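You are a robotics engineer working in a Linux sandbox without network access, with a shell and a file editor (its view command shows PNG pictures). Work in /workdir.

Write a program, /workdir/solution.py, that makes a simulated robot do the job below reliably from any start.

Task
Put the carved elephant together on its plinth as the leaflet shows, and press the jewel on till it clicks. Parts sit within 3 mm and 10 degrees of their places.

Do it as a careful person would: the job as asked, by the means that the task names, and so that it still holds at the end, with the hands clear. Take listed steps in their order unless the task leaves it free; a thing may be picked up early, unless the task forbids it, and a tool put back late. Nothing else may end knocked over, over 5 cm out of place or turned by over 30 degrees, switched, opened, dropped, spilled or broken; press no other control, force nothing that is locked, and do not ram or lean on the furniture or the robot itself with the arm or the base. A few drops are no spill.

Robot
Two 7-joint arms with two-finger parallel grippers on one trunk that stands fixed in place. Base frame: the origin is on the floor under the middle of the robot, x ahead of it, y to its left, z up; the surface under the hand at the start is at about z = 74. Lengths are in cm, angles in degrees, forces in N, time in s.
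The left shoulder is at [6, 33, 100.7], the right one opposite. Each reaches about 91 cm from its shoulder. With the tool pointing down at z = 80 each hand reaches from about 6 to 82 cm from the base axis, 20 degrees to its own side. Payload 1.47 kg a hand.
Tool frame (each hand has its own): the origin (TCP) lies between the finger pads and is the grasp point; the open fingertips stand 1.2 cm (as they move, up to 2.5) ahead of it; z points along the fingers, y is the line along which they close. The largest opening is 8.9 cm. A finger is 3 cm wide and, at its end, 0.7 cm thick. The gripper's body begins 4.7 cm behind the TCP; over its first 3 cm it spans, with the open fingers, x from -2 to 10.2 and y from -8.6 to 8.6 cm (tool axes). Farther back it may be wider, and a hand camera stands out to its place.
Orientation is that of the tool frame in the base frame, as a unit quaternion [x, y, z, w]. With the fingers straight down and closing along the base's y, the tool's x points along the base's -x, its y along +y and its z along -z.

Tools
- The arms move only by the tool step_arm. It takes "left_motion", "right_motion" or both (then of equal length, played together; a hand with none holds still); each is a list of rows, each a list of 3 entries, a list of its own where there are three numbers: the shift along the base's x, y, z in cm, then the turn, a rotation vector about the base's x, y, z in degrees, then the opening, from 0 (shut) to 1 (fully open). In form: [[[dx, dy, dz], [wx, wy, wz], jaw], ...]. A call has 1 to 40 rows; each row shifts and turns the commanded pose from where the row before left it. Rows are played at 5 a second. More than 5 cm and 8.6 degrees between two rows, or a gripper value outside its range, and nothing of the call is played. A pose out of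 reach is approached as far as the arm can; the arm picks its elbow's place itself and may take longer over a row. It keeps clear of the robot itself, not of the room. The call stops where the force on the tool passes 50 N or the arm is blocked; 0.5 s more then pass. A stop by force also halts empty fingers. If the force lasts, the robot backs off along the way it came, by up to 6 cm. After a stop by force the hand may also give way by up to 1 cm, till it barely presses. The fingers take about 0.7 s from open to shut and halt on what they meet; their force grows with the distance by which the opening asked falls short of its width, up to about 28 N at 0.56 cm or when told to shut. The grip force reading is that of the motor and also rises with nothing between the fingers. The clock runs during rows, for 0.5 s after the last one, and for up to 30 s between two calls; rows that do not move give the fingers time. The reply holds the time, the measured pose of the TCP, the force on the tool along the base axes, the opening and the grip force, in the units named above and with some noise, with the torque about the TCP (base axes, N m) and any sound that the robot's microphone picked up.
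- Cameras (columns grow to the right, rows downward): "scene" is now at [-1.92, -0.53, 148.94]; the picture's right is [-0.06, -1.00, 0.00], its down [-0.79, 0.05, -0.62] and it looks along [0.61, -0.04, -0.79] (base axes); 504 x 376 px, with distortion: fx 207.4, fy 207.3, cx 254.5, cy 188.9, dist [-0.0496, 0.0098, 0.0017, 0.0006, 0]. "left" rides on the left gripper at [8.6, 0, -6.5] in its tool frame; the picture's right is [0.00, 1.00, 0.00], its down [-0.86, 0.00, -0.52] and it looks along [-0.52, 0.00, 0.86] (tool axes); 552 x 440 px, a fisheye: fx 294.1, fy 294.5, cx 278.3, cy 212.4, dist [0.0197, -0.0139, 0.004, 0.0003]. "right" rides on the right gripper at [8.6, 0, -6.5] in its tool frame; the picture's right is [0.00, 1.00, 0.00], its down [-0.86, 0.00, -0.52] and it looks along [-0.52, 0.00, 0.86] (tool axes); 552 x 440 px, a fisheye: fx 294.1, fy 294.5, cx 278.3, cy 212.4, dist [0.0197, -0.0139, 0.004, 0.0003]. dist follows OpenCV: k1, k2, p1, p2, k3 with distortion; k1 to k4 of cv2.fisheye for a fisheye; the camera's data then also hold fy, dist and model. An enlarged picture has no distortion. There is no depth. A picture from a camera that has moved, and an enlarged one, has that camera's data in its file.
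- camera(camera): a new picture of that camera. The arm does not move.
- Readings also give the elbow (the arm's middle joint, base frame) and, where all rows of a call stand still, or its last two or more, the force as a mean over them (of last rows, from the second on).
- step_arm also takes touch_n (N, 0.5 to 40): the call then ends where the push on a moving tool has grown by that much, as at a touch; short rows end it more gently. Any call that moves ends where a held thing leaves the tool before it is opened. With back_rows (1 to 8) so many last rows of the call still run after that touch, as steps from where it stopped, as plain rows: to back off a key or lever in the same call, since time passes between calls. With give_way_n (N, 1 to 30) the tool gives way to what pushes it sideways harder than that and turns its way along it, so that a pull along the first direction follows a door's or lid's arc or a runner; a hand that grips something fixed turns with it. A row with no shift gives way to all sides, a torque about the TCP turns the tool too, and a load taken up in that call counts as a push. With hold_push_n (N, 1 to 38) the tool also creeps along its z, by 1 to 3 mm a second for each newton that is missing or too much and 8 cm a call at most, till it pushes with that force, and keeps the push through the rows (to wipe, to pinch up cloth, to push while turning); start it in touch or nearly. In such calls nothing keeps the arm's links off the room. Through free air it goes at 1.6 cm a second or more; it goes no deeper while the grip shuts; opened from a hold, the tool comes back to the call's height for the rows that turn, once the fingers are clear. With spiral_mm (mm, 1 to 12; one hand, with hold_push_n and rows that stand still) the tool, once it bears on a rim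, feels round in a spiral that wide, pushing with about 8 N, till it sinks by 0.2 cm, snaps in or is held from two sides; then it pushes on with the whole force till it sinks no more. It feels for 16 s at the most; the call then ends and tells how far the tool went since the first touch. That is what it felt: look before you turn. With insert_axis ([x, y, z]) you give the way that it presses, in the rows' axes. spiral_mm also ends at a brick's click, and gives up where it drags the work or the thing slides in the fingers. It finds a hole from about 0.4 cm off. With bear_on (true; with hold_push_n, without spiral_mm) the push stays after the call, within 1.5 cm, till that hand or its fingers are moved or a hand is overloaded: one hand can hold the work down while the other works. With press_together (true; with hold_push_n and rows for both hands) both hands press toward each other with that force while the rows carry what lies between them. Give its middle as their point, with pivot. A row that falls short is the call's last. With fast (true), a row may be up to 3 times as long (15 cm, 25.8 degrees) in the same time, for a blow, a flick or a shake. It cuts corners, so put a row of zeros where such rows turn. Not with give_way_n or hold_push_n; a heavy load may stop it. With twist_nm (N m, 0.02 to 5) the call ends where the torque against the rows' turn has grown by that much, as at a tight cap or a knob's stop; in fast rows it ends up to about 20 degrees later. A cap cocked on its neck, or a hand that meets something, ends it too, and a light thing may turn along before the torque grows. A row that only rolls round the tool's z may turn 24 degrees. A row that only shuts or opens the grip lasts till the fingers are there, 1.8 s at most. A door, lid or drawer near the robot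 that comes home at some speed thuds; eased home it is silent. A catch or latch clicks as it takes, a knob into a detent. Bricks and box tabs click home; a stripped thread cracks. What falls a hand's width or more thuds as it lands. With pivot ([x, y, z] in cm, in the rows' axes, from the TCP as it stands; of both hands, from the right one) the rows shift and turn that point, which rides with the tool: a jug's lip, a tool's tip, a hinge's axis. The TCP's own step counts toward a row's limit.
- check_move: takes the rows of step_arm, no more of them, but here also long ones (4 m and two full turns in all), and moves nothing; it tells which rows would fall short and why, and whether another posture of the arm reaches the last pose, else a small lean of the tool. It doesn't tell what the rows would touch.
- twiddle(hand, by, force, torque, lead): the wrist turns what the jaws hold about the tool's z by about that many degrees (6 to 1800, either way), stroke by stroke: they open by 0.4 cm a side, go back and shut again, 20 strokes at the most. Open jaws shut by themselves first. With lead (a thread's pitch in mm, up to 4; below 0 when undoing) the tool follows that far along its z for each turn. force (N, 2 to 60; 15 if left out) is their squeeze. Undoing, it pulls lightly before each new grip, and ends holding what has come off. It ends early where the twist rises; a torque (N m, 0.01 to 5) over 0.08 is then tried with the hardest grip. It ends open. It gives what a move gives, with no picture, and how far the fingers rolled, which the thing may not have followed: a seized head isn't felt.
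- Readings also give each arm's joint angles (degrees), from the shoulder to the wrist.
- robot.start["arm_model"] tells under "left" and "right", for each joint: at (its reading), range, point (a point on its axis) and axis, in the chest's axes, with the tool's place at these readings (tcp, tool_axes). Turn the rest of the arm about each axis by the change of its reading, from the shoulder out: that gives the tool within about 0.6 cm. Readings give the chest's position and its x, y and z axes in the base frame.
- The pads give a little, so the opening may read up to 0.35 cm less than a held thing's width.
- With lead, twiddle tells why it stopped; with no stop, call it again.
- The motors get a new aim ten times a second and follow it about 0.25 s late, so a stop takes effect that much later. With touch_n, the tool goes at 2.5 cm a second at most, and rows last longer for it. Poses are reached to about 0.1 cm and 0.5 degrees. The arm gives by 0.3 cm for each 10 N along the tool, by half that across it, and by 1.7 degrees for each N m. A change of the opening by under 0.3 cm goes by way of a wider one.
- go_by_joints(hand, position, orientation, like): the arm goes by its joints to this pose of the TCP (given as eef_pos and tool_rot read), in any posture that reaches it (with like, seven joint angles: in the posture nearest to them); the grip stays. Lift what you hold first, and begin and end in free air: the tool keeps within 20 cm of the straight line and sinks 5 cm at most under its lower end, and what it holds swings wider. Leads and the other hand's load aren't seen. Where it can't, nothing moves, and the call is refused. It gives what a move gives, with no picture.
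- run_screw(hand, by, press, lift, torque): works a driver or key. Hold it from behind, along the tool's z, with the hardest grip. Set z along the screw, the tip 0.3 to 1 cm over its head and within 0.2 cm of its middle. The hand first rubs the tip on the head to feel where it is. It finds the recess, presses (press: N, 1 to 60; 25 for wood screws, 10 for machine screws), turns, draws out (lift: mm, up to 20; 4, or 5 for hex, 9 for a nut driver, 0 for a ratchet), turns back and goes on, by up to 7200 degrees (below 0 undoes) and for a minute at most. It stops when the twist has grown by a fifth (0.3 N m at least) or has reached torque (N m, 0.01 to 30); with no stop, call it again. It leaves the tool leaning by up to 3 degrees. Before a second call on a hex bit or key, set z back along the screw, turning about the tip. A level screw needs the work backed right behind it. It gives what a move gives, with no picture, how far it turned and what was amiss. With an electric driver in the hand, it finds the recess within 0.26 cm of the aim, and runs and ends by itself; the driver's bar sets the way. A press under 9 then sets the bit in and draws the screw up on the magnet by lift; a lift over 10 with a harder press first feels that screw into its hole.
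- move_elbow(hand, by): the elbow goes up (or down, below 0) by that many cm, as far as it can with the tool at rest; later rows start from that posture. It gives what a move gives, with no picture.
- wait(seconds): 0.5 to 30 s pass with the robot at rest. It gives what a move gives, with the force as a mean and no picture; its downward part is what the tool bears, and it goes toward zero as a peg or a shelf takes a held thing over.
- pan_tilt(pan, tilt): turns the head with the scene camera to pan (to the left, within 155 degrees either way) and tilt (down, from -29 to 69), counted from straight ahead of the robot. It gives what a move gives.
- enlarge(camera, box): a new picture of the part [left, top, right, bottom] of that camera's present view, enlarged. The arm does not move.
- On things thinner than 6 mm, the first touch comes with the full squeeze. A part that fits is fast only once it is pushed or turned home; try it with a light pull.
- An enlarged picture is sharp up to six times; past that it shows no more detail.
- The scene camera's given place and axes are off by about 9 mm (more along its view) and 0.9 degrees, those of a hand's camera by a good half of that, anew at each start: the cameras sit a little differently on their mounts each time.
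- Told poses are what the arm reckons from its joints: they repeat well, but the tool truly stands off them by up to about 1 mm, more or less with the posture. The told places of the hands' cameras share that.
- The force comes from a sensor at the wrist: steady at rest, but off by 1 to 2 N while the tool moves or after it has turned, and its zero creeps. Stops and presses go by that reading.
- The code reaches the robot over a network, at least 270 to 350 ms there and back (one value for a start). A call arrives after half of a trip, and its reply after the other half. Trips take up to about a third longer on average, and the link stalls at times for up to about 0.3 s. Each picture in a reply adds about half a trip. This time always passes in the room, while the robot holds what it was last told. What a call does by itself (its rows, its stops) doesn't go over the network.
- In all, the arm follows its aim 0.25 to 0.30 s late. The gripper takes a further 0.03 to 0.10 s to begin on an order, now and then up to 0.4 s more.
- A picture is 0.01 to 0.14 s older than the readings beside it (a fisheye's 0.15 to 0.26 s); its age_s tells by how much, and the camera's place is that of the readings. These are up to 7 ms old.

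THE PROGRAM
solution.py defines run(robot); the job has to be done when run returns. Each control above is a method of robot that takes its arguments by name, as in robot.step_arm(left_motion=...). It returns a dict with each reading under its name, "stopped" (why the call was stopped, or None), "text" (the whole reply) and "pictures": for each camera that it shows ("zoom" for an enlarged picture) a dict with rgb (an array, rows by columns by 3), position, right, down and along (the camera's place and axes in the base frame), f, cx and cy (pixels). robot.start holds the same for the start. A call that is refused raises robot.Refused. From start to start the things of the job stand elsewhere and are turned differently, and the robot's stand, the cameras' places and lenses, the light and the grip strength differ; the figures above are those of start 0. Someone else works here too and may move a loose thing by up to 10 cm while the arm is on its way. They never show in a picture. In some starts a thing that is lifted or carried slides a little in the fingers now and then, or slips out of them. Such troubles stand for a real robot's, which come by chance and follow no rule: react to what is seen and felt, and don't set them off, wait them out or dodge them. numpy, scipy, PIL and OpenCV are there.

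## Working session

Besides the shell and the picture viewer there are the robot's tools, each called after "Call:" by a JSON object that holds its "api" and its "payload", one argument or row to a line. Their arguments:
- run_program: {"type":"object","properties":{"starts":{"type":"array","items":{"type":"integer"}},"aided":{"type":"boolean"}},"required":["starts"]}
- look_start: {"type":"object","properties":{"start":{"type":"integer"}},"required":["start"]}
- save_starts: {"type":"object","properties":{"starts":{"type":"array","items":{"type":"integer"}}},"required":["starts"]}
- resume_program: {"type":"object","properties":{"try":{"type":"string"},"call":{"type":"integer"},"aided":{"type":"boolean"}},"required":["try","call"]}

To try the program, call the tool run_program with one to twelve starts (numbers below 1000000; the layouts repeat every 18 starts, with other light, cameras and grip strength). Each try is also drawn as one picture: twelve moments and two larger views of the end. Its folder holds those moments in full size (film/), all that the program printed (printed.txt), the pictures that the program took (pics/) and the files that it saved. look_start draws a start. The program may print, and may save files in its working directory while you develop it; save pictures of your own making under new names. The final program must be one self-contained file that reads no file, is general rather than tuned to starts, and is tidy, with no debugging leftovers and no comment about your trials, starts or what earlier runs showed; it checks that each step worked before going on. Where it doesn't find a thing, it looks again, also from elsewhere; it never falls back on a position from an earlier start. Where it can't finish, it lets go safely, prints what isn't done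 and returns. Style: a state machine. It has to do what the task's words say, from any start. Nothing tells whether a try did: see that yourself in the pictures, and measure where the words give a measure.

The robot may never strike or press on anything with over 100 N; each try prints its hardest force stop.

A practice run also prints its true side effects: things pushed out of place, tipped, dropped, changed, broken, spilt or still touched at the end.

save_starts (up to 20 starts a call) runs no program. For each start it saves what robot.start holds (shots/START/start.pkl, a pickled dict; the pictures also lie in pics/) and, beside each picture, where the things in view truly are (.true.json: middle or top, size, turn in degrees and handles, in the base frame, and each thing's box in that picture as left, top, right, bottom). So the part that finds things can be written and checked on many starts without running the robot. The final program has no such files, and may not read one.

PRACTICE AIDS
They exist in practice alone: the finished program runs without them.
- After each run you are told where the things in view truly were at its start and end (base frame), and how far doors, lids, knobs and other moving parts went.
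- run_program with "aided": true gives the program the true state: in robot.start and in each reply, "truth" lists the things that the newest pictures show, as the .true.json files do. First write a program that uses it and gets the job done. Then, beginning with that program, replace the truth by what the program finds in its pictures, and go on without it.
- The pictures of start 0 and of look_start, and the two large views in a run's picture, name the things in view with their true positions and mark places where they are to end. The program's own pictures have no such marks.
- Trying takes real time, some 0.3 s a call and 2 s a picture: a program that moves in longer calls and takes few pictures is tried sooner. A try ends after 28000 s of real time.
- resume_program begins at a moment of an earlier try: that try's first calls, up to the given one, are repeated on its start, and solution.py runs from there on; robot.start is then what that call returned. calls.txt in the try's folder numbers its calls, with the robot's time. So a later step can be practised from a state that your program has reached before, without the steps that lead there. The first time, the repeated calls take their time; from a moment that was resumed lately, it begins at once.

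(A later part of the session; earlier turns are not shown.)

View /workdir/v/a.png

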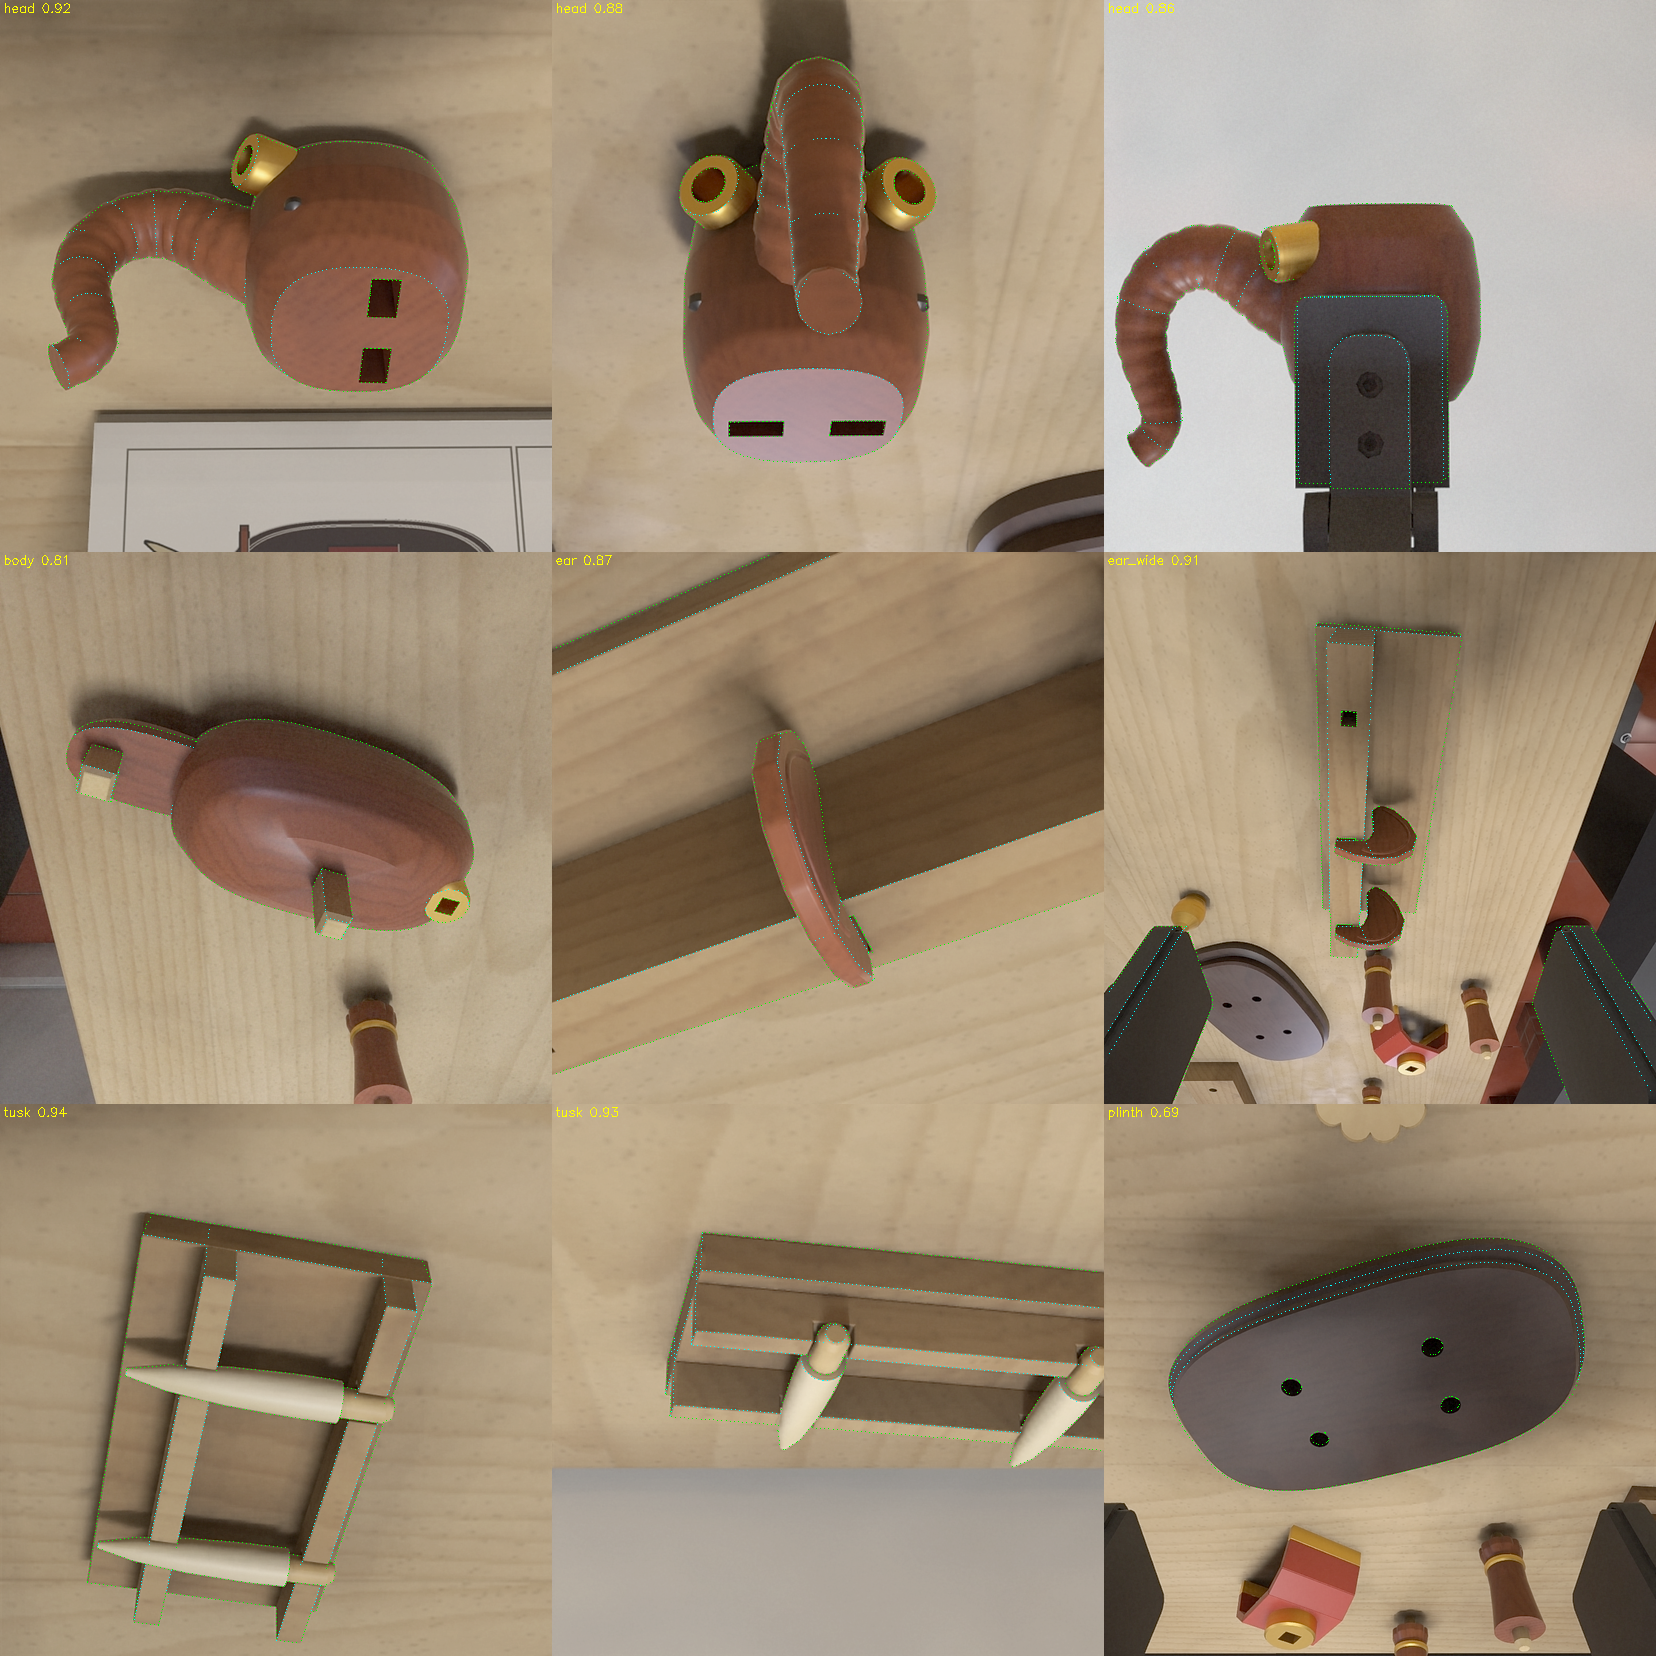

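```bash
cd /workdir && ls -la . src dev tools v | head -120 && cat src/10_math.py
```

```text
.:
total 52
drwxr-xr-x 10 agent agent 4096 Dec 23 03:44 .
drwxr-xr-x 22 root  root  4096 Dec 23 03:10 ..
drwxr-xr-x  2 agent agent 4096 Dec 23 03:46 dev
drwxr-xr-x  2 agent agent 4096 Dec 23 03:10 pics
drwxr-xr-x 16 agent agent 4096 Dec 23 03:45 runs
drwxr-xr-x 20 agent agent 4096 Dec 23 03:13 shots
-rw-r--r--  1 agent agent 7850 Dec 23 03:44 solution.py
drwxr-xr-x  2 agent agent 4096 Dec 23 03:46 src
drwxr-xr-x  3 agent agent 4096 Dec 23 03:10 start0
drwxr-xr-x  2 agent agent 4096 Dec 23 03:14 tools
drwxr-xr-x  2 agent agent 4096 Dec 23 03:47 v

dev:
total 64
drwxr-xr-x  2 agent agent 4096 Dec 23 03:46 .
drwxr-xr-x 10 agent agent 4096 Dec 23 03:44 ..
-rw-r--r--  1 agent agent 3305 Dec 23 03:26 ba.py
-rw-r--r--  1 agent agent 1421 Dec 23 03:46 dv.py
-rw-r--r--  1 agent agent 1045 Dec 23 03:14 e1.py
-rw-r--r--  1 agent agent  403 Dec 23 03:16 e2.py
-rw-r--r--  1 agent agent  992 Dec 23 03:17 e3.py
-rw-r--r--  1 agent agent 1023 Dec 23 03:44 e4.py
-rw-r--r--  1 agent agent 1849 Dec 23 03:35 e5.py
-rw-r--r--  1 agent agent  758 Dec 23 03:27 ortho0.py
-rw-r--r--  1 agent agent 2818 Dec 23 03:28 rect.py
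-rw-r--r--  1 agent agent 1002 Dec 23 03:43 rect2.py
-rw-r--r--  1 agent agent 6331 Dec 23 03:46 tune.py
-rw-r--r--  1 agent agent 6827 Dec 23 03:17 xlib.py

src:
total 36
drwxr-xr-x  2 agent agent  4096 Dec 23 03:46 .
drwxr-xr-x 10 agent agent  4096 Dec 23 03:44 ..
-rw-r--r--  1 agent agent  7541 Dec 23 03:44 10_math.py
-rw-r--r--  1 agent agent  6559 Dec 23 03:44 20_models.py
-rw-r--r--  1 agent agent 11643 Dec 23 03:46 30_vision.py

tools:
total 20
drwxr-xr-x  2 agent agent 4096 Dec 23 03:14 .
drwxr-xr-x 10 agent agent 4096 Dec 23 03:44 ..
-rw-r--r--  1 agent agent  652 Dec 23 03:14 lay.py
-rw-r--r--  1 agent agent  770 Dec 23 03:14 lay2.py
-rw-r--r--  1 agent agent  640 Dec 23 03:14 mont.py

v:
total 130044
drwxr-xr-x  2 agent agent      4096 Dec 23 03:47 .
drwxr-xr-x 10 agent agent      4096 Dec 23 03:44 ..
-rw-r--r--  1 agent agent   3205836 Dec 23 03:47 a.png
-rw-r--r--  1 agent agent   1936737 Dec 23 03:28 b.png
-rw-r--r--  1 agent agent     16350 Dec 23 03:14 lay.txt
-rw-r--r--  1 agent agent      6569 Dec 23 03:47 models_tuned.py
-rw-r--r--  1 agent agent 127985621 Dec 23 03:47 tuned.pkl
"""Puts the carved elephant together on its plinth.

Every part has a small solid model.  Models are matched to the edges in the
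pictures to tell where a part lies, how it sits in the fingers and whether it
is seated.  The same models give collision-free grasps, views and ways.  One
hand works while the other watches.  The state machine is at the end.

Units: cm, degrees, N.  A pose is a 4 x 4 matrix.
"""
import itertools
from dataclasses import dataclass
from functools import cache, cached_property

import cv2
import numpy as np
from scipy.spatial import ConvexHull
from scipy.spatial.distance import cdist
from scipy.spatial.transform import Rotation

# ---------------------------------------------------------------- geometry

X, Y, Z = np.eye(3)
SIDES = (1, -1)


def length(v):
    return np.linalg.norm(v, axis=-1)


def unit(v):
    v = np.asarray(v, float)
    return v / np.maximum(length(v), 1e-12)[..., None]


def shift(*xyz):
    pose = np.eye(4)
    pose[:3, 3] = xyz
    return pose


def turn(axis, angle=1.0):
    pose = np.eye(4)
    pose[:3, :3] = cv2.Rodrigues(np.radians(angle) * np.asarray(axis, float))[0]
    return pose


def inverse(pose):
    return np.linalg.inv(pose)


def apply(pose, points):
    """Points moved by one pose, or by each of a stack of poses."""
    moved = np.asarray(points, float) @ np.swapaxes(pose[..., :3, :3], -1, -2)
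    return moved + (pose[:3, 3] if pose.ndim == 2 else pose[:, None, :3, 3])


def rotation_vector(pose):
    return Rotation.from_matrix(pose[..., :3, :3]).as_rotvec(degrees=True)


def twist(pose):
    """A pose as six numbers: its shift and its rotation vector."""
    return np.concatenate([pose[:3, 3], rotation_vector(pose)])


def untwist(six):
    return shift(*six[:3]) @ turn(six[3:])


def angle_between(a, b):
    return np.degrees(np.arccos(np.clip(np.sum(unit(a) * unit(b), -1), -1, 1)))


def swing(a, b):
    """The shortest turn that takes direction a to direction b."""
    axis = np.cross(a, b)
    if length(axis) < 1e-6:
        axis = np.cross(a, X if abs(unit(a)[0]) < 0.9 else Y)
    return turn(unit(axis), angle_between(a, b))


def about(point, rotation):
    return shift(*point) @ rotation @ shift(*-np.asarray(point))


def heading(pose):
    return np.degrees(np.arctan2(pose[1, 0], pose[0, 0]))


def grid(*axes):
    return np.array(list(itertools.product(*axes)), float)


class Shape:
    """A union of convex pieces, each given as (material, points)."""

    def __init__(self, *pieces):
        self.materials = np.array([material for material, _ in pieces])
        self.pieces = [np.asarray(points, float) for _, points in pieces]
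        self.points = np.vstack(self.pieces)
        self.lows = np.array([p.min(0) for p in self.pieces])
        self.highs = np.array([p.max(0) for p in self.pieces])
        self.centre = (self.lows.min(0) + self.highs.max(0)) / 2
        self.radius = length(self.points - self.centre).max()

    @cached_property
    def hulls(self):
        return [ConvexHull(p) for p in self.pieces]

    @cached_property
    def planes(self):
        return [np.unique(h.equations.round(5), axis=0).astype(np.float32) for h in self.hulls]

    @cached_property
    def edges(self):
        """For each edge: its end points' numbers, its two faces' planes and its piece."""
        ends, faces, owner, first = [], [], [], 0
        for number, hull in enumerate(self.hulls):
            for corner in range(3):
                other = hull.neighbors[:, corner]
                pair = np.stack([hull.equations, hull.equations[other]], 1)
                keep = (other > np.arange(len(other))) & (length(pair[:, 0] - pair[:, 1]) > 1e-4)
                ends.append(np.delete(hull.simplices, corner, 1)[keep] + first)
                faces.append(pair[keep])
                owner.append(np.full(keep.sum(), number))
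            first += len(hull.points)
        return np.vstack(ends), np.vstack(faces), np.concatenate(owner)

    @cached_property
    def skin(self):
        """Points spread over the surface."""
        weights = np.array([w for w in grid(*[range(7)] * 3) if w.sum() == 6]) / 6
        points = np.vstack([(weights @ h.points[h.simplices]).reshape(-1, 3) for h in self.hulls])
        points = points[np.argsort(-length(points - self.centre))]
        cells = np.round(points / (0.25 + 0.1 * self.radius))
        return points[np.unique(cells, axis=0, return_index=True)[1]]

    def distance(self, points, reach):
        """Signed distance of the points, never too large; infinite beyond their reach."""
        result = np.full(len(points), np.inf)
        for low, high, planes in zip(self.lows, self.highs, self.planes):
            box = length(np.maximum(0, np.maximum(low - points, points - high)))
            near = np.flatnonzero(box < reach)
            if len(near):
                gap = (points[near] @ planes[:, :3].T + planes[:, 3]).max(1)
                gap = np.where(gap > 0, np.maximum(gap, box[near]), gap)
                result[near] = np.minimum(result[near], gap)
        return result

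    def cast(self, eye, rays):
        """How far each ray from the eye goes to each piece; infinite if it misses."""
        depth = np.full((len(rays), len(self.pieces)), np.inf)
        middles = (self.lows + self.highs) / 2 - eye
        near = length(middles) ** 2 - (rays @ middles.T) ** 2 < length(self.highs - self.lows) ** 2 / 4
        for number in np.flatnonzero(near.any(0)):
            planes, rows = self.planes[number], np.flatnonzero(near[:, number])
            slope = rays[rows].astype(np.float32) @ planes[:, :3].T + np.float32(1e-12)
            reach = -(planes[:, :3] @ eye + planes[:, 3]).astype(np.float32) / slope
            enter = np.where(slope < 0, reach, -np.inf).max(1)
            hit = (enter > 0) & (enter < np.where(slope > 0, reach, np.inf).min(1))
            depth[rows[hit], number] = enter[hit]
        return depth


def box(xs, ys, zs):
    return grid(xs, ys, zs)


def post(*levels):
    """Rectangular levels, each (z, half length, half width)."""
    return np.vstack([box((-a, a), (-b, b), [z]) for z, a, b in levels])


def loft(power, *levels, count=48):
    """Superelliptic levels, each (z, half length, half width)."""
    angle = np.linspace(0, 2 * np.pi, count, endpoint=False)
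    ring = np.stack([np.cos(angle), np.sin(angle), 0 * angle], 1)
    ring /= (np.abs(ring) ** power).sum(1, keepdims=True) ** (1 / power)
    return np.vstack([ring * (a, b, 0) + z * Z for z, a, b in levels])


def lathe(*levels, count=24):
    """Round levels, each (z, radius)."""
    return loft(2, *[(z, r, r) for z, r in levels], count=count)


def plate(half, *corners):
    """A polygon of (y, z) corners, drawn out along x."""
    return np.array([(side * half, y, z) for y, z in corners for side in SIDES])


def tube(material, *path):
    """The pieces of a bent rod through the points (x, z, radius)."""
    path = np.array(path, float)
    spine = np.insert(path[:, :2], 1, 0, axis=1)
    rings = [apply(shift(*at) @ turn(Y, np.degrees(np.arctan2(way[0], way[2]))), lathe((0, r), count=16))
             for at, way, r in zip(spine, np.gradient(spine, axis=0), path[:, 2])]
    return [(material, np.vstack(pair)) for pair in zip(rings, rings[1:])]


def round_hole(z, radius):
    return lathe((z - 0.004, radius), (z + 0.004, radius))


def square_hole(z, a, b):
    return post((z - 0.004, a, b), (z + 0.004, a, b))


def mirrored(material, points):
    return [(material, points * (1, side, 1)) for side in SIDES]
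```

```bash
cd /workdir && cat src/20_models.py && diff src/20_models.py v/models_tuned.py
```

```text
# ------------------------------------------------------------------ models
# A part's origin is where it bears on its carrier, and it goes on along its -z.

PLINTH_TOP = 1.80
LEG_TOP = 4.70
BACK_TOP = 5.50
NECK_TOP = 2.10
HEAD_TOP = 4.50
SADDLE_TOP = 1.20
CUP_TOP = 2.10
LEG_HOLES = grid(SIDES, SIDES, [0]) * (3.00, 1.50, 0)
NECK = np.array([8.10, 0, NECK_TOP])
RUMP = np.array([-4.30, 0, 5.15])
EAR_SLOT = np.array([-0.40, 0.90, HEAD_TOP])
TUSK_SOCKET = shift(2.35, 1.55, 1.10) @ turn(Z, 30.0) @ turn(Y, 78.0)
FINGER_LENGTH = 4.10
HOLDER_TOP = 5.20


def plinth_shape():
    return Shape(
        ("dark", loft(2.80, (0, 9.00, 5.00), (0.70, 9.00, 5.00), (0.90, 8.80, 4.80), count=72)),
        ("dark", loft(2.80, (1, 8.30, 4.30), (1.50, 8.60, 4.60), (PLINTH_TOP, 8.50, 4.50), count=72)),
        *[("hole", round_hole(PLINTH_TOP, 0.44) + at) for at in LEG_HOLES])


def leg_shape():
    return Shape(
        ("pale", lathe((-1, 0.26), (-0.78, 0.40), (0, 0.40))),
        ("red", lathe((0, 1.15), (0.40, 1.15), (1, 0.98))),
        ("gold", lathe((1, 1.08), (1.30, 1.08))),
        ("red", lathe((1.30, 1.00), (2.50, 1.02), count=32)),
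        ("red", lathe((2.50, 1.02), (LEG_TOP, 1.25), count=32)),
        ("pale", lathe((LEG_TOP, 0.40), (5.20, 0.40), (5.50, 0.22))))


def body_shape():
    return Shape(
        ("red", loft(2.80, (0, 4.90, 2.50), (0.80, 5.35, 2.78), (2.00, 5.60, 2.90), (3.30, 5.45, 2.80),
                     (4.50, 4.60, 2.35), (BACK_TOP, 2.50, 1.40))),
        ("red", loft(2.80, (0.40, 2.60, 1.25), (1.50, 3.40, 1.55), (NECK_TOP, 3.40, 1.55)) + 6.00 * X),
        ("pale", post((BACK_TOP, 0.45, 0.45), (7.70, 0.45, 0.45), (7.90, 0.32, 0.32))),
        ("pale", post((0, 0.60, 0.60), (1.40, 0.60, 0.60), (1.60, 0.45, 0.45)) + NECK),
        ("gold", lathe((-2, 0.80), (-0.05, 0.80), (0, 0.76)) + RUMP),
        ("hole", square_hole(0, 0.33, 0.33) + RUMP),
        *[("hole", round_hole(0, 0.45) + at) for at in LEG_HOLES])


def saddle_shape():
    half, top = 2.30, 0.35
    ridge, knee, hem = [(1.45, 0), (1.56, top)], [(2.60, -0.78), (2.92, -0.55)], [(2.98, -2.15), (3.33, -2.10)]
    return Shape(
        ("cloth", plate(half, *ridge, *[(-y, z) for y, z in ridge])),
        *mirrored("cloth", plate(half, *ridge, *knee)),
        *mirrored("cloth", plate(half, *knee, *hem)),
        *mirrored("gold", plate(half, *hem, (3.03, -3.05), (3.40, -3.03))),
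        ("gold", lathe((top, 1.40), (1.10, 1.40), (SADDLE_TOP, 1.30), count=32)),
        ("hole", square_hole(SADDLE_TOP, 0.49, 0.49)))


def head_shape():
    return Shape(
        ("red", loft(2.80, (0, 1.65, 1.60), (0.70, 2.10, 2.05), (1.80, 2.30, 2.25), (3.00, 2.27, 2.20),
                     (4.00, 2.05, 2.00), (HEAD_TOP, 1.72, 1.66))),
        *tube("red", (1.80, 2.15, 1.10), (2.70, 1.55, 0.95), (3.50, 1.15, 0.82), (4.30, 1.10, 0.73),
              (5.00, 1.50, 0.66), (5.45, 2.30, 0.60), (5.50, 3.20, 0.55), (5.25, 4.10, 0.50),
              (5.10, 4.80, 0.46), (5.25, 5.30, 0.44), (5.60, 5.60, 0.45)),
        *mirrored("gold", apply(TUSK_SOCKET, lathe((-1.30, 0.68), (-0.08, 0.68), (0, 0.60)))),
        *mirrored("hole", apply(TUSK_SOCKET, round_hole(0, 0.35))),
        *mirrored("hole", square_hole(0, 0.28, 0.48) + EAR_SLOT))


def tusk_shape():
    return Shape(
        ("pale", lathe((-1.10, 0.20), (-0.90, 0.32), (0, 0.32))),
        ("ivory", lathe((0, 0.45), (1.20, 0.46), (2.40, 0.40), (3.30, 0.29), (4.20, 0.08))))


def ear_shape():
    half, crown, pit, cheek = 0.25, (1.45, 1.65), (0.95, 0), (1.45, -1.00)
    return Shape(
        ("red", post((0, half, 0.45), (-0.78, half, 0.45), (-1.00, 0.15, 0.34))),
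        ("red", plate(half, (-0.55, 0), (-0.55, 0.70), (0.40, 1.38), crown, pit)),
        ("red", plate(half, pit, crown, (1.22, -0.25))),
        ("red", plate(half, (1.22, -0.25), crown, cheek)),
        ("red", plate(half, crown, (2.50, 1.48), (3.35, 0.75), (3.75, -0.60), (3.40, -1.90), (2.65, -3.15),
                      (2.15, -3.52), (1.80, -3.52), (1.38, -3.00), cheek)))


def tail_shape():
    return Shape(
        ("red", post((0, 0.30, 0.30), (-0.78, 0.30, 0.30), (-1.00, 0.19, 0.19))),
        ("red", post((0, 0.55, 0.55), (0.90, 0.55, 0.55))),
        *tube("red", (-0.30, 0.60, 0.32), (-0.90, 0.55, 0.32), (-1.45, 0.25, 0.31), (-1.80, -0.30, 0.30),
              (-1.95, -1.10, 0.28), (-1.98, -2.00, 0.27), (-2.05, -2.60, 0.38), (-2.10, -3.15, 0.45),
              (-2.15, -3.65, 0.30), (-2.18, -3.95, 0.12)))


def cup_shape():
    petal = np.vstack([lathe((z, r), count=12) + x * X for z, r, x in
                       ((0, 0.35, 0.95), (0.60, 0.48, 1.35), (1.20, 0.55, 1.55), (2.00, 0.55, 1.53),
                        (CUP_TOP, 0.50, 1.50))])
    return Shape(
        ("pale", lathe((0, 1.15), (1.20, 1.85), (CUP_TOP, 1.80))),
        *[("pale", apply(turn(Z, 30 * k), petal)) for k in range(12)],
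        ("pale", lathe((CUP_TOP, 0.30), (2.85, 0.30), (3.00, 0.20))),
        ("hole", square_hole(0, 0.49, 0.49)))


def jewel_shape():
    foot, neck = (0.30, 0.80), (2.55, 0.50)
    return Shape(
        ("gold", lathe((0, 0.80), foot)),
        ("gold", lathe(foot, (0.80, 1.03), (1.40, 1.15), (2.00, 1.00), neck)),
        ("gold", lathe(neck, (3.30, 0.07))),
        ("hole", round_hole(0, 0.32)))


def ear_holder_shape():
    return Shape(
        ("oak", post((0, 9.50, 3.50), (0.80, 9.50, 3.50))),
        ("oak", post((0.80, 9.50, 0.90), (HOLDER_TOP, 9.50, 0.90)) - 1.55 * Y),
        *[("hole", square_hole(HOLDER_TOP, 0.30, half) + (k * 6.60, -1.55, 0))
          for k, half in ((-1, 0.33), (0, 0.48), (1, 0.48))])


def tusk_rest_shape():
    return Shape(
        ("oak", post((0, 2.80, 5.00), (0.60, 2.80, 5.00))),
        *[("oak", post((0.60, 0.30, 5.00), (1.75, 0.30, 5.00)) + x * X) for x in (-2.20, 1.20)])


def leg_holder_shape():
    return Shape(
        ("oak", post((0, 10.0, 2.50), (2, 10.0, 2.50))),
        *[("hole", round_hole(2, 0.44) + k * 2.50 * X) for k in (-3, -1, 1, 3)])


def finger_shape():
    """Its origin is in the plane of the pad, at the tip; y points outward."""

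    def slab(ys, half, tip, corner):
        arc = np.radians(np.linspace(0, 90, 4))
        rim = [(half - corner + corner * np.cos(a), tip - corner + corner * np.sin(a)) for a in arc]
        return np.array([(side * x, y, z) for x, z in rim + [(half, -FINGER_LENGTH)] for side in SIDES for y in ys])

    return Shape(
        ("black", slab((0.00, 0.25), 1.50, -0.10, 0.45)),
        ("black", slab((0.25, 0.72), 1.60, 0.00, 0.50)),
        ("black", slab((0.72, 1.38), 0.85, -0.80, 0.60)))


4,17c4,17
< PLINTH_TOP = 1.80
< LEG_TOP = 4.70
< BACK_TOP = 5.50
< NECK_TOP = 2.10
< HEAD_TOP = 4.50
< SADDLE_TOP = 1.20
< CUP_TOP = 2.10
< LEG_HOLES = grid(SIDES, SIDES, [0]) * (3.00, 1.50, 0)
< NECK = np.array([8.10, 0, NECK_TOP])
< RUMP = np.array([-4.30, 0, 5.15])
< EAR_SLOT = np.array([-0.40, 0.90, HEAD_TOP])
< TUSK_SOCKET = shift(2.35, 1.55, 1.10) @ turn(Z, 30.0) @ turn(Y, 78.0)
< FINGER_LENGTH = 4.10
< HOLDER_TOP = 5.20
---
> PLINTH_TOP = 1.68
> LEG_TOP = 4.53
> BACK_TOP = 5.58
> NECK_TOP = 2.17
> HEAD_TOP = 4.32
> SADDLE_TOP = 1.27
> CUP_TOP = 2.02
> LEG_HOLES = grid(SIDES, SIDES, [0]) * (2.98, 1.49, 0)
> NECK = np.array([8.05, 0, NECK_TOP])
> RUMP = np.array([-4.36, 0, 5.15])
> EAR_SLOT = np.array([-0.40, 0.88, HEAD_TOP])
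> TUSK_SOCKET = shift(2.33, 1.72, 1.07) @ turn(Z, 28.43) @ turn(Y, 83.64)
> FINGER_LENGTH = 3.79
> HOLDER_TOP = 5.10
22,24c22,24
<         ("dark", loft(2.80, (0, 9.00, 5.00), (0.70, 9.00, 5.00), (0.90, 8.80, 4.80), count=72)),
<         ("dark", loft(2.80, (1, 8.30, 4.30), (1.50, 8.60, 4.60), (PLINTH_TOP, 8.50, 4.50), count=72)),
<         *[("hole", round_hole(PLINTH_TOP, 0.44) + at) for at in LEG_HOLES])
---
>         ("dark", loft(3.01, (0, 8.87, 4.94), (0.67, 8.91, 4.94), (0.90, 8.80, 4.80), count=72)),
>         ("dark", loft(3.02, (1, 8.36, 4.57), (1.20, 8.67, 4.67), (PLINTH_TOP, 8.42, 4.68), count=72)),
>         *[("hole", round_hole(PLINTH_TOP, 0.39) + at) for at in LEG_HOLES])
29,34c29,34
<         ("pale", lathe((-1, 0.26), (-0.78, 0.40), (0, 0.40))),
<         ("red", lathe((0, 1.15), (0.40, 1.15), (1, 0.98))),
<         ("gold", lathe((1, 1.08), (1.30, 1.08))),
<         ("red", lathe((1.30, 1.00), (2.50, 1.02), count=32)),
<         ("red", lathe((2.50, 1.02), (LEG_TOP, 1.25), count=32)),
<         ("pale", lathe((LEG_TOP, 0.40), (5.20, 0.40), (5.50, 0.22))))
---
>         ("pale", lathe((-1, 0.29), (-0.77, 0.40), (0, 0.38))),
>         ("red", lathe((0, 1.17), (0.38, 1.16), (1, 1.01))),
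>         ("gold", lathe((1, 1.06), (1.39, 1.03))),
>         ("red", lathe((1.37, 0.99), (2.17, 0.99), count=32)),
>         ("red", lathe((2.44, 0.98), (LEG_TOP, 1.23), count=32)),
>         ("pale", lathe((LEG_TOP, 0.38), (5.12, 0.40), (5.41, 0.24))))
39,46c39,46
<         ("red", loft(2.80, (0, 4.90, 2.50), (0.80, 5.35, 2.78), (2.00, 5.60, 2.90), (3.30, 5.45, 2.80),
<                      (4.50, 4.60, 2.35), (BACK_TOP, 2.50, 1.40))),
<         ("red", loft(2.80, (0.40, 2.60, 1.25), (1.50, 3.40, 1.55), (NECK_TOP, 3.40, 1.55)) + 6.00 * X),
<         ("pale", post((BACK_TOP, 0.45, 0.45), (7.70, 0.45, 0.45), (7.90, 0.32, 0.32))),
<         ("pale", post((0, 0.60, 0.60), (1.40, 0.60, 0.60), (1.60, 0.45, 0.45)) + NECK),
<         ("gold", lathe((-2, 0.80), (-0.05, 0.80), (0, 0.76)) + RUMP),
<         ("hole", square_hole(0, 0.33, 0.33) + RUMP),
<         *[("hole", round_hole(0, 0.45) + at) for at in LEG_HOLES])
---
>         ("red", loft(2.77, (0, 4.85, 2.54), (0.92, 5.37, 2.80), (2.00, 5.54, 2.85), (3.34, 5.42, 2.79),
>                      (4.75, 4.60, 2.34), (BACK_TOP, 2.73, 1.40))),
>         ("red", loft(2.76, (0.61, 2.55, 0.77), (1.49, 3.34, 1.39), (NECK_TOP, 3.42, 1.50)) + 5.93 * X),
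>         ("pale", post((BACK_TOP, 0.45, 0.44), (7.63, 0.44, 0.44), (7.82, 0.35, 0.36))),
>         ("pale", post((0, 0.53, 0.50), (1.40, 0.60, 0.60), (1.48, 0.56, 0.56)) + NECK),
>         ("gold", lathe((-2, 0.87), (-0.12, 0.81), (0, 0.74)) + RUMP),
>         ("hole", square_hole(0, 0.31, 0.32) + RUMP),
>         *[("hole", round_hole(0, 0.43) + at) for at in LEG_HOLES])
50,51c50,51
<     half, top = 2.30, 0.35
<     ridge, knee, hem = [(1.45, 0), (1.56, top)], [(2.60, -0.78), (2.92, -0.55)], [(2.98, -2.15), (3.33, -2.10)]
---
>     half, top = 2.27, 0.37
>     ridge, knee, hem = [(1.48, 0), (1.61, top)], [(2.53, -0.76), (2.84, -0.52)], [(2.94, -2.13), (3.29, -2.08)]
56,58c56,58
<         *mirrored("gold", plate(half, *hem, (3.03, -3.05), (3.40, -3.03))),
<         ("gold", lathe((top, 1.40), (1.10, 1.40), (SADDLE_TOP, 1.30), count=32)),
<         ("hole", square_hole(SADDLE_TOP, 0.49, 0.49)))
---
>         *mirrored("gold", plate(half, *hem, (2.98, -2.98), (3.37, -2.97))),
>         ("gold", lathe((top, 1.37), (1.20, 1.37), (SADDLE_TOP, 1.28), count=32)),
>         ("hole", square_hole(SADDLE_TOP, 0.47, 0.47)))
63,70c63,70
<         ("red", loft(2.80, (0, 1.65, 1.60), (0.70, 2.10, 2.05), (1.80, 2.30, 2.25), (3.00, 2.27, 2.20),
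<                      (4.00, 2.05, 2.00), (HEAD_TOP, 1.72, 1.66))),
<         *tube("red", (1.80, 2.15, 1.10), (2.70, 1.55, 0.95), (3.50, 1.15, 0.82), (4.30, 1.10, 0.73),
<               (5.00, 1.50, 0.66), (5.45, 2.30, 0.60), (5.50, 3.20, 0.55), (5.25, 4.10, 0.50),
<               (5.10, 4.80, 0.46), (5.25, 5.30, 0.44), (5.60, 5.60, 0.45)),
<         *mirrored("gold", apply(TUSK_SOCKET, lathe((-1.30, 0.68), (-0.08, 0.68), (0, 0.60)))),
<         *mirrored("hole", apply(TUSK_SOCKET, round_hole(0, 0.35))),
<         *mirrored("hole", square_hole(0, 0.28, 0.48) + EAR_SLOT))
---
>         ("red", loft(2.59, (0, 1.65, 1.58), (0.71, 2.09, 2.02), (1.79, 2.25, 2.17), (2.88, 2.27, 2.15),
>                      (3.81, 2.06, 1.96), (HEAD_TOP, 1.71, 1.63))),
>         *tube("red", (1.73, 2.26, 1.03), (2.87, 1.59, 0.86), (3.52, 1.16, 0.77), (4.23, 1.05, 0.72),
>               (4.97, 1.36, 0.67), (5.49, 2.17, 0.62), (5.56, 2.97, 0.57), (5.29, 3.98, 0.50),
>               (5.05, 4.85, 0.44), (5.22, 5.24, 0.43), (5.63, 5.51, 0.45)),
>         *mirrored("gold", apply(TUSK_SOCKET, lathe((-1.30, 0.64), (-0.10, 0.59), (0, 0.57)))),
>         *mirrored("hole", apply(TUSK_SOCKET, round_hole(0, 0.32))),
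>         *mirrored("hole", square_hole(0, 0.27, 0.47) + EAR_SLOT))
75,76c75,76
<         ("pale", lathe((-1.10, 0.20), (-0.90, 0.32), (0, 0.32))),
<         ("ivory", lathe((0, 0.45), (1.20, 0.46), (2.40, 0.40), (3.30, 0.29), (4.20, 0.08))))
---
>         ("pale", lathe((-1.08, 0.19), (-0.88, 0.30), (0, 0.30))),
>         ("ivory", lathe((0, 0.43), (1.18, 0.42), (2.33, 0.36), (3.34, 0.26), (4.15, 0.07))))
80c80
<     half, crown, pit, cheek = 0.25, (1.45, 1.65), (0.95, 0), (1.45, -1.00)
---
>     half, crown, pit, cheek = 0.23, (1.44, 1.42), (0.96, 0), (1.46, -1.00)
82,87c82,87
<         ("red", post((0, half, 0.45), (-0.78, half, 0.45), (-1.00, 0.15, 0.34))),
<         ("red", plate(half, (-0.55, 0), (-0.55, 0.70), (0.40, 1.38), crown, pit)),
<         ("red", plate(half, pit, crown, (1.22, -0.25))),
<         ("red", plate(half, (1.22, -0.25), crown, cheek)),
<         ("red", plate(half, crown, (2.50, 1.48), (3.35, 0.75), (3.75, -0.60), (3.40, -1.90), (2.65, -3.15),
<                       (2.15, -3.52), (1.80, -3.52), (1.38, -3.00), cheek)))
---
>         ("red", post((0, half, 0.46), (-0.78, half, 0.46), (-1.00, 0.15, 0.34))),
>         ("red", plate(half, (-0.52, 0), (-0.56, 0.57), (0.42, 1.15), crown, pit)),
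>         ("red", plate(half, pit, crown, (1.23, -0.24))),
>         ("red", plate(half, (1.19, -0.23), crown, cheek)),
>         ("red", plate(half, crown, (2.47, 1.31), (3.38, 0.63), (3.73, -0.53), (3.41, -1.92), (2.66, -3.11),
>                       (2.13, -3.47), (1.85, -3.45), (1.43, -2.95), cheek)))
92,96c92,96
<         ("red", post((0, 0.30, 0.30), (-0.78, 0.30, 0.30), (-1.00, 0.19, 0.19))),
<         ("red", post((0, 0.55, 0.55), (0.90, 0.55, 0.55))),
<         *tube("red", (-0.30, 0.60, 0.32), (-0.90, 0.55, 0.32), (-1.45, 0.25, 0.31), (-1.80, -0.30, 0.30),
<               (-1.95, -1.10, 0.28), (-1.98, -2.00, 0.27), (-2.05, -2.60, 0.38), (-2.10, -3.15, 0.45),
<               (-2.15, -3.65, 0.30), (-2.18, -3.95, 0.12)))
---
>         ("red", post((0, 0.29, 0.27), (-0.72, 0.29, 0.27), (-0.94, 0.17, 0.16))),
>         ("red", post((0, 0.54, 0.53), (0.87, 0.55, 0.52))),
>         *tube("red", (-0.30, 0.66, 0.38), (-0.89, 0.66, 0.36), (-1.48, 0.26, 0.35), (-1.82, -0.36, 0.31),
>               (-1.92, -1.14, 0.26), (-1.94, -1.99, 0.30), (-2.03, -2.75, 0.44), (-2.12, -3.28, 0.39),
>               (-2.18, -3.73, 0.14), (-2.17, -3.78, 0.02)))
101,102c101,102
<                        ((0, 0.35, 0.95), (0.60, 0.48, 1.35), (1.20, 0.55, 1.55), (2.00, 0.55, 1.53),
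<                         (CUP_TOP, 0.50, 1.50))])
---
>                        ((0, 0.29, 0.89), (0.42, 0.43, 1.36), (1.03, 0.54, 1.54), (1.98, 0.55, 1.53),
>                         (CUP_TOP, 0.54, 1.54))])
104c104
<         ("pale", lathe((0, 1.15), (1.20, 1.85), (CUP_TOP, 1.80))),
---
>         ("pale", lathe((0, 1.17), (1.20, 1.85), (CUP_TOP, 1.80))),
106,107c106,107
<         ("pale", lathe((CUP_TOP, 0.30), (2.85, 0.30), (3.00, 0.20))),
<         ("hole", square_hole(0, 0.49, 0.49)))
---
>         ("pale", lathe((CUP_TOP, 0.28), (2.85, 0.30), (2.88, 0.30))),
>         ("hole", square_hole(0, 0.48, 0.47)))
111c111
<     foot, neck = (0.30, 0.80), (2.55, 0.50)
---
>     foot, neck = (0.29, 0.78), (2.57, 0.48)
114,115c114,115
<         ("gold", lathe(foot, (0.80, 1.03), (1.40, 1.15), (2.00, 1.00), neck)),
<         ("gold", lathe(neck, (3.30, 0.07))),
---
>         ("gold", lathe(foot, (0.71, 1.01), (1.38, 1.12), (1.95, 0.98), neck)),
>         ("gold", lathe(neck, (3.25, 0.08))),
121,124c121,124
<         ("oak", post((0, 9.50, 3.50), (0.80, 9.50, 3.50))),
<         ("oak", post((0.80, 9.50, 0.90), (HOLDER_TOP, 9.50, 0.90)) - 1.55 * Y),
<         *[("hole", square_hole(HOLDER_TOP, 0.30, half) + (k * 6.60, -1.55, 0))
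<           for k, half in ((-1, 0.33), (0, 0.48), (1, 0.48))])
---
>         ("oak", post((0, 9.44, 3.52), (0.93, 9.42, 3.47))),
>         ("oak", post((0.81, 9.31, 0.90), (HOLDER_TOP, 9.43, 0.89)) - 1.59 * Y),
>         *[("hole", square_hole(HOLDER_TOP, 0.30, half) + (k * 6.54, -1.60, 0))
>           for k, half in ((-1, 0.32), (0, 0.49), (1, 0.47))])
129,130c129,130
<         ("oak", post((0, 2.80, 5.00), (0.60, 2.80, 5.00))),
<         *[("oak", post((0.60, 0.30, 5.00), (1.75, 0.30, 5.00)) + x * X) for x in (-2.20, 1.20)])
---
>         ("oak", post((0, 2.64, 4.90), (0.83, 2.76, 4.93))),
>         *[("oak", post((0.29, 0.26, 4.96), (1.82, 0.29, 4.93)) + x * X) for x in (-2.06, 1.29)])
135c135
<         ("oak", post((0, 10.0, 2.50), (2, 10.0, 2.50))),
---
>         ("oak", post((0, 10.00, 2.50), (2, 10.00, 2.50))),
148,150c148,150
<         ("black", slab((0.00, 0.25), 1.50, -0.10, 0.45)),
<         ("black", slab((0.25, 0.72), 1.60, 0.00, 0.50)),
<         ("black", slab((0.72, 1.38), 0.85, -0.80, 0.60)))
---
>         ("black", slab((0.11, 0.14), 1.59, -(-0.01), 0.33)),
>         ("black", slab(((-0.06), 0.66), 1.48, 0.01, 0.12)),
>         ("black", slab((0.71, 1.31), 0.79, -0.75, 0.55)))
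```

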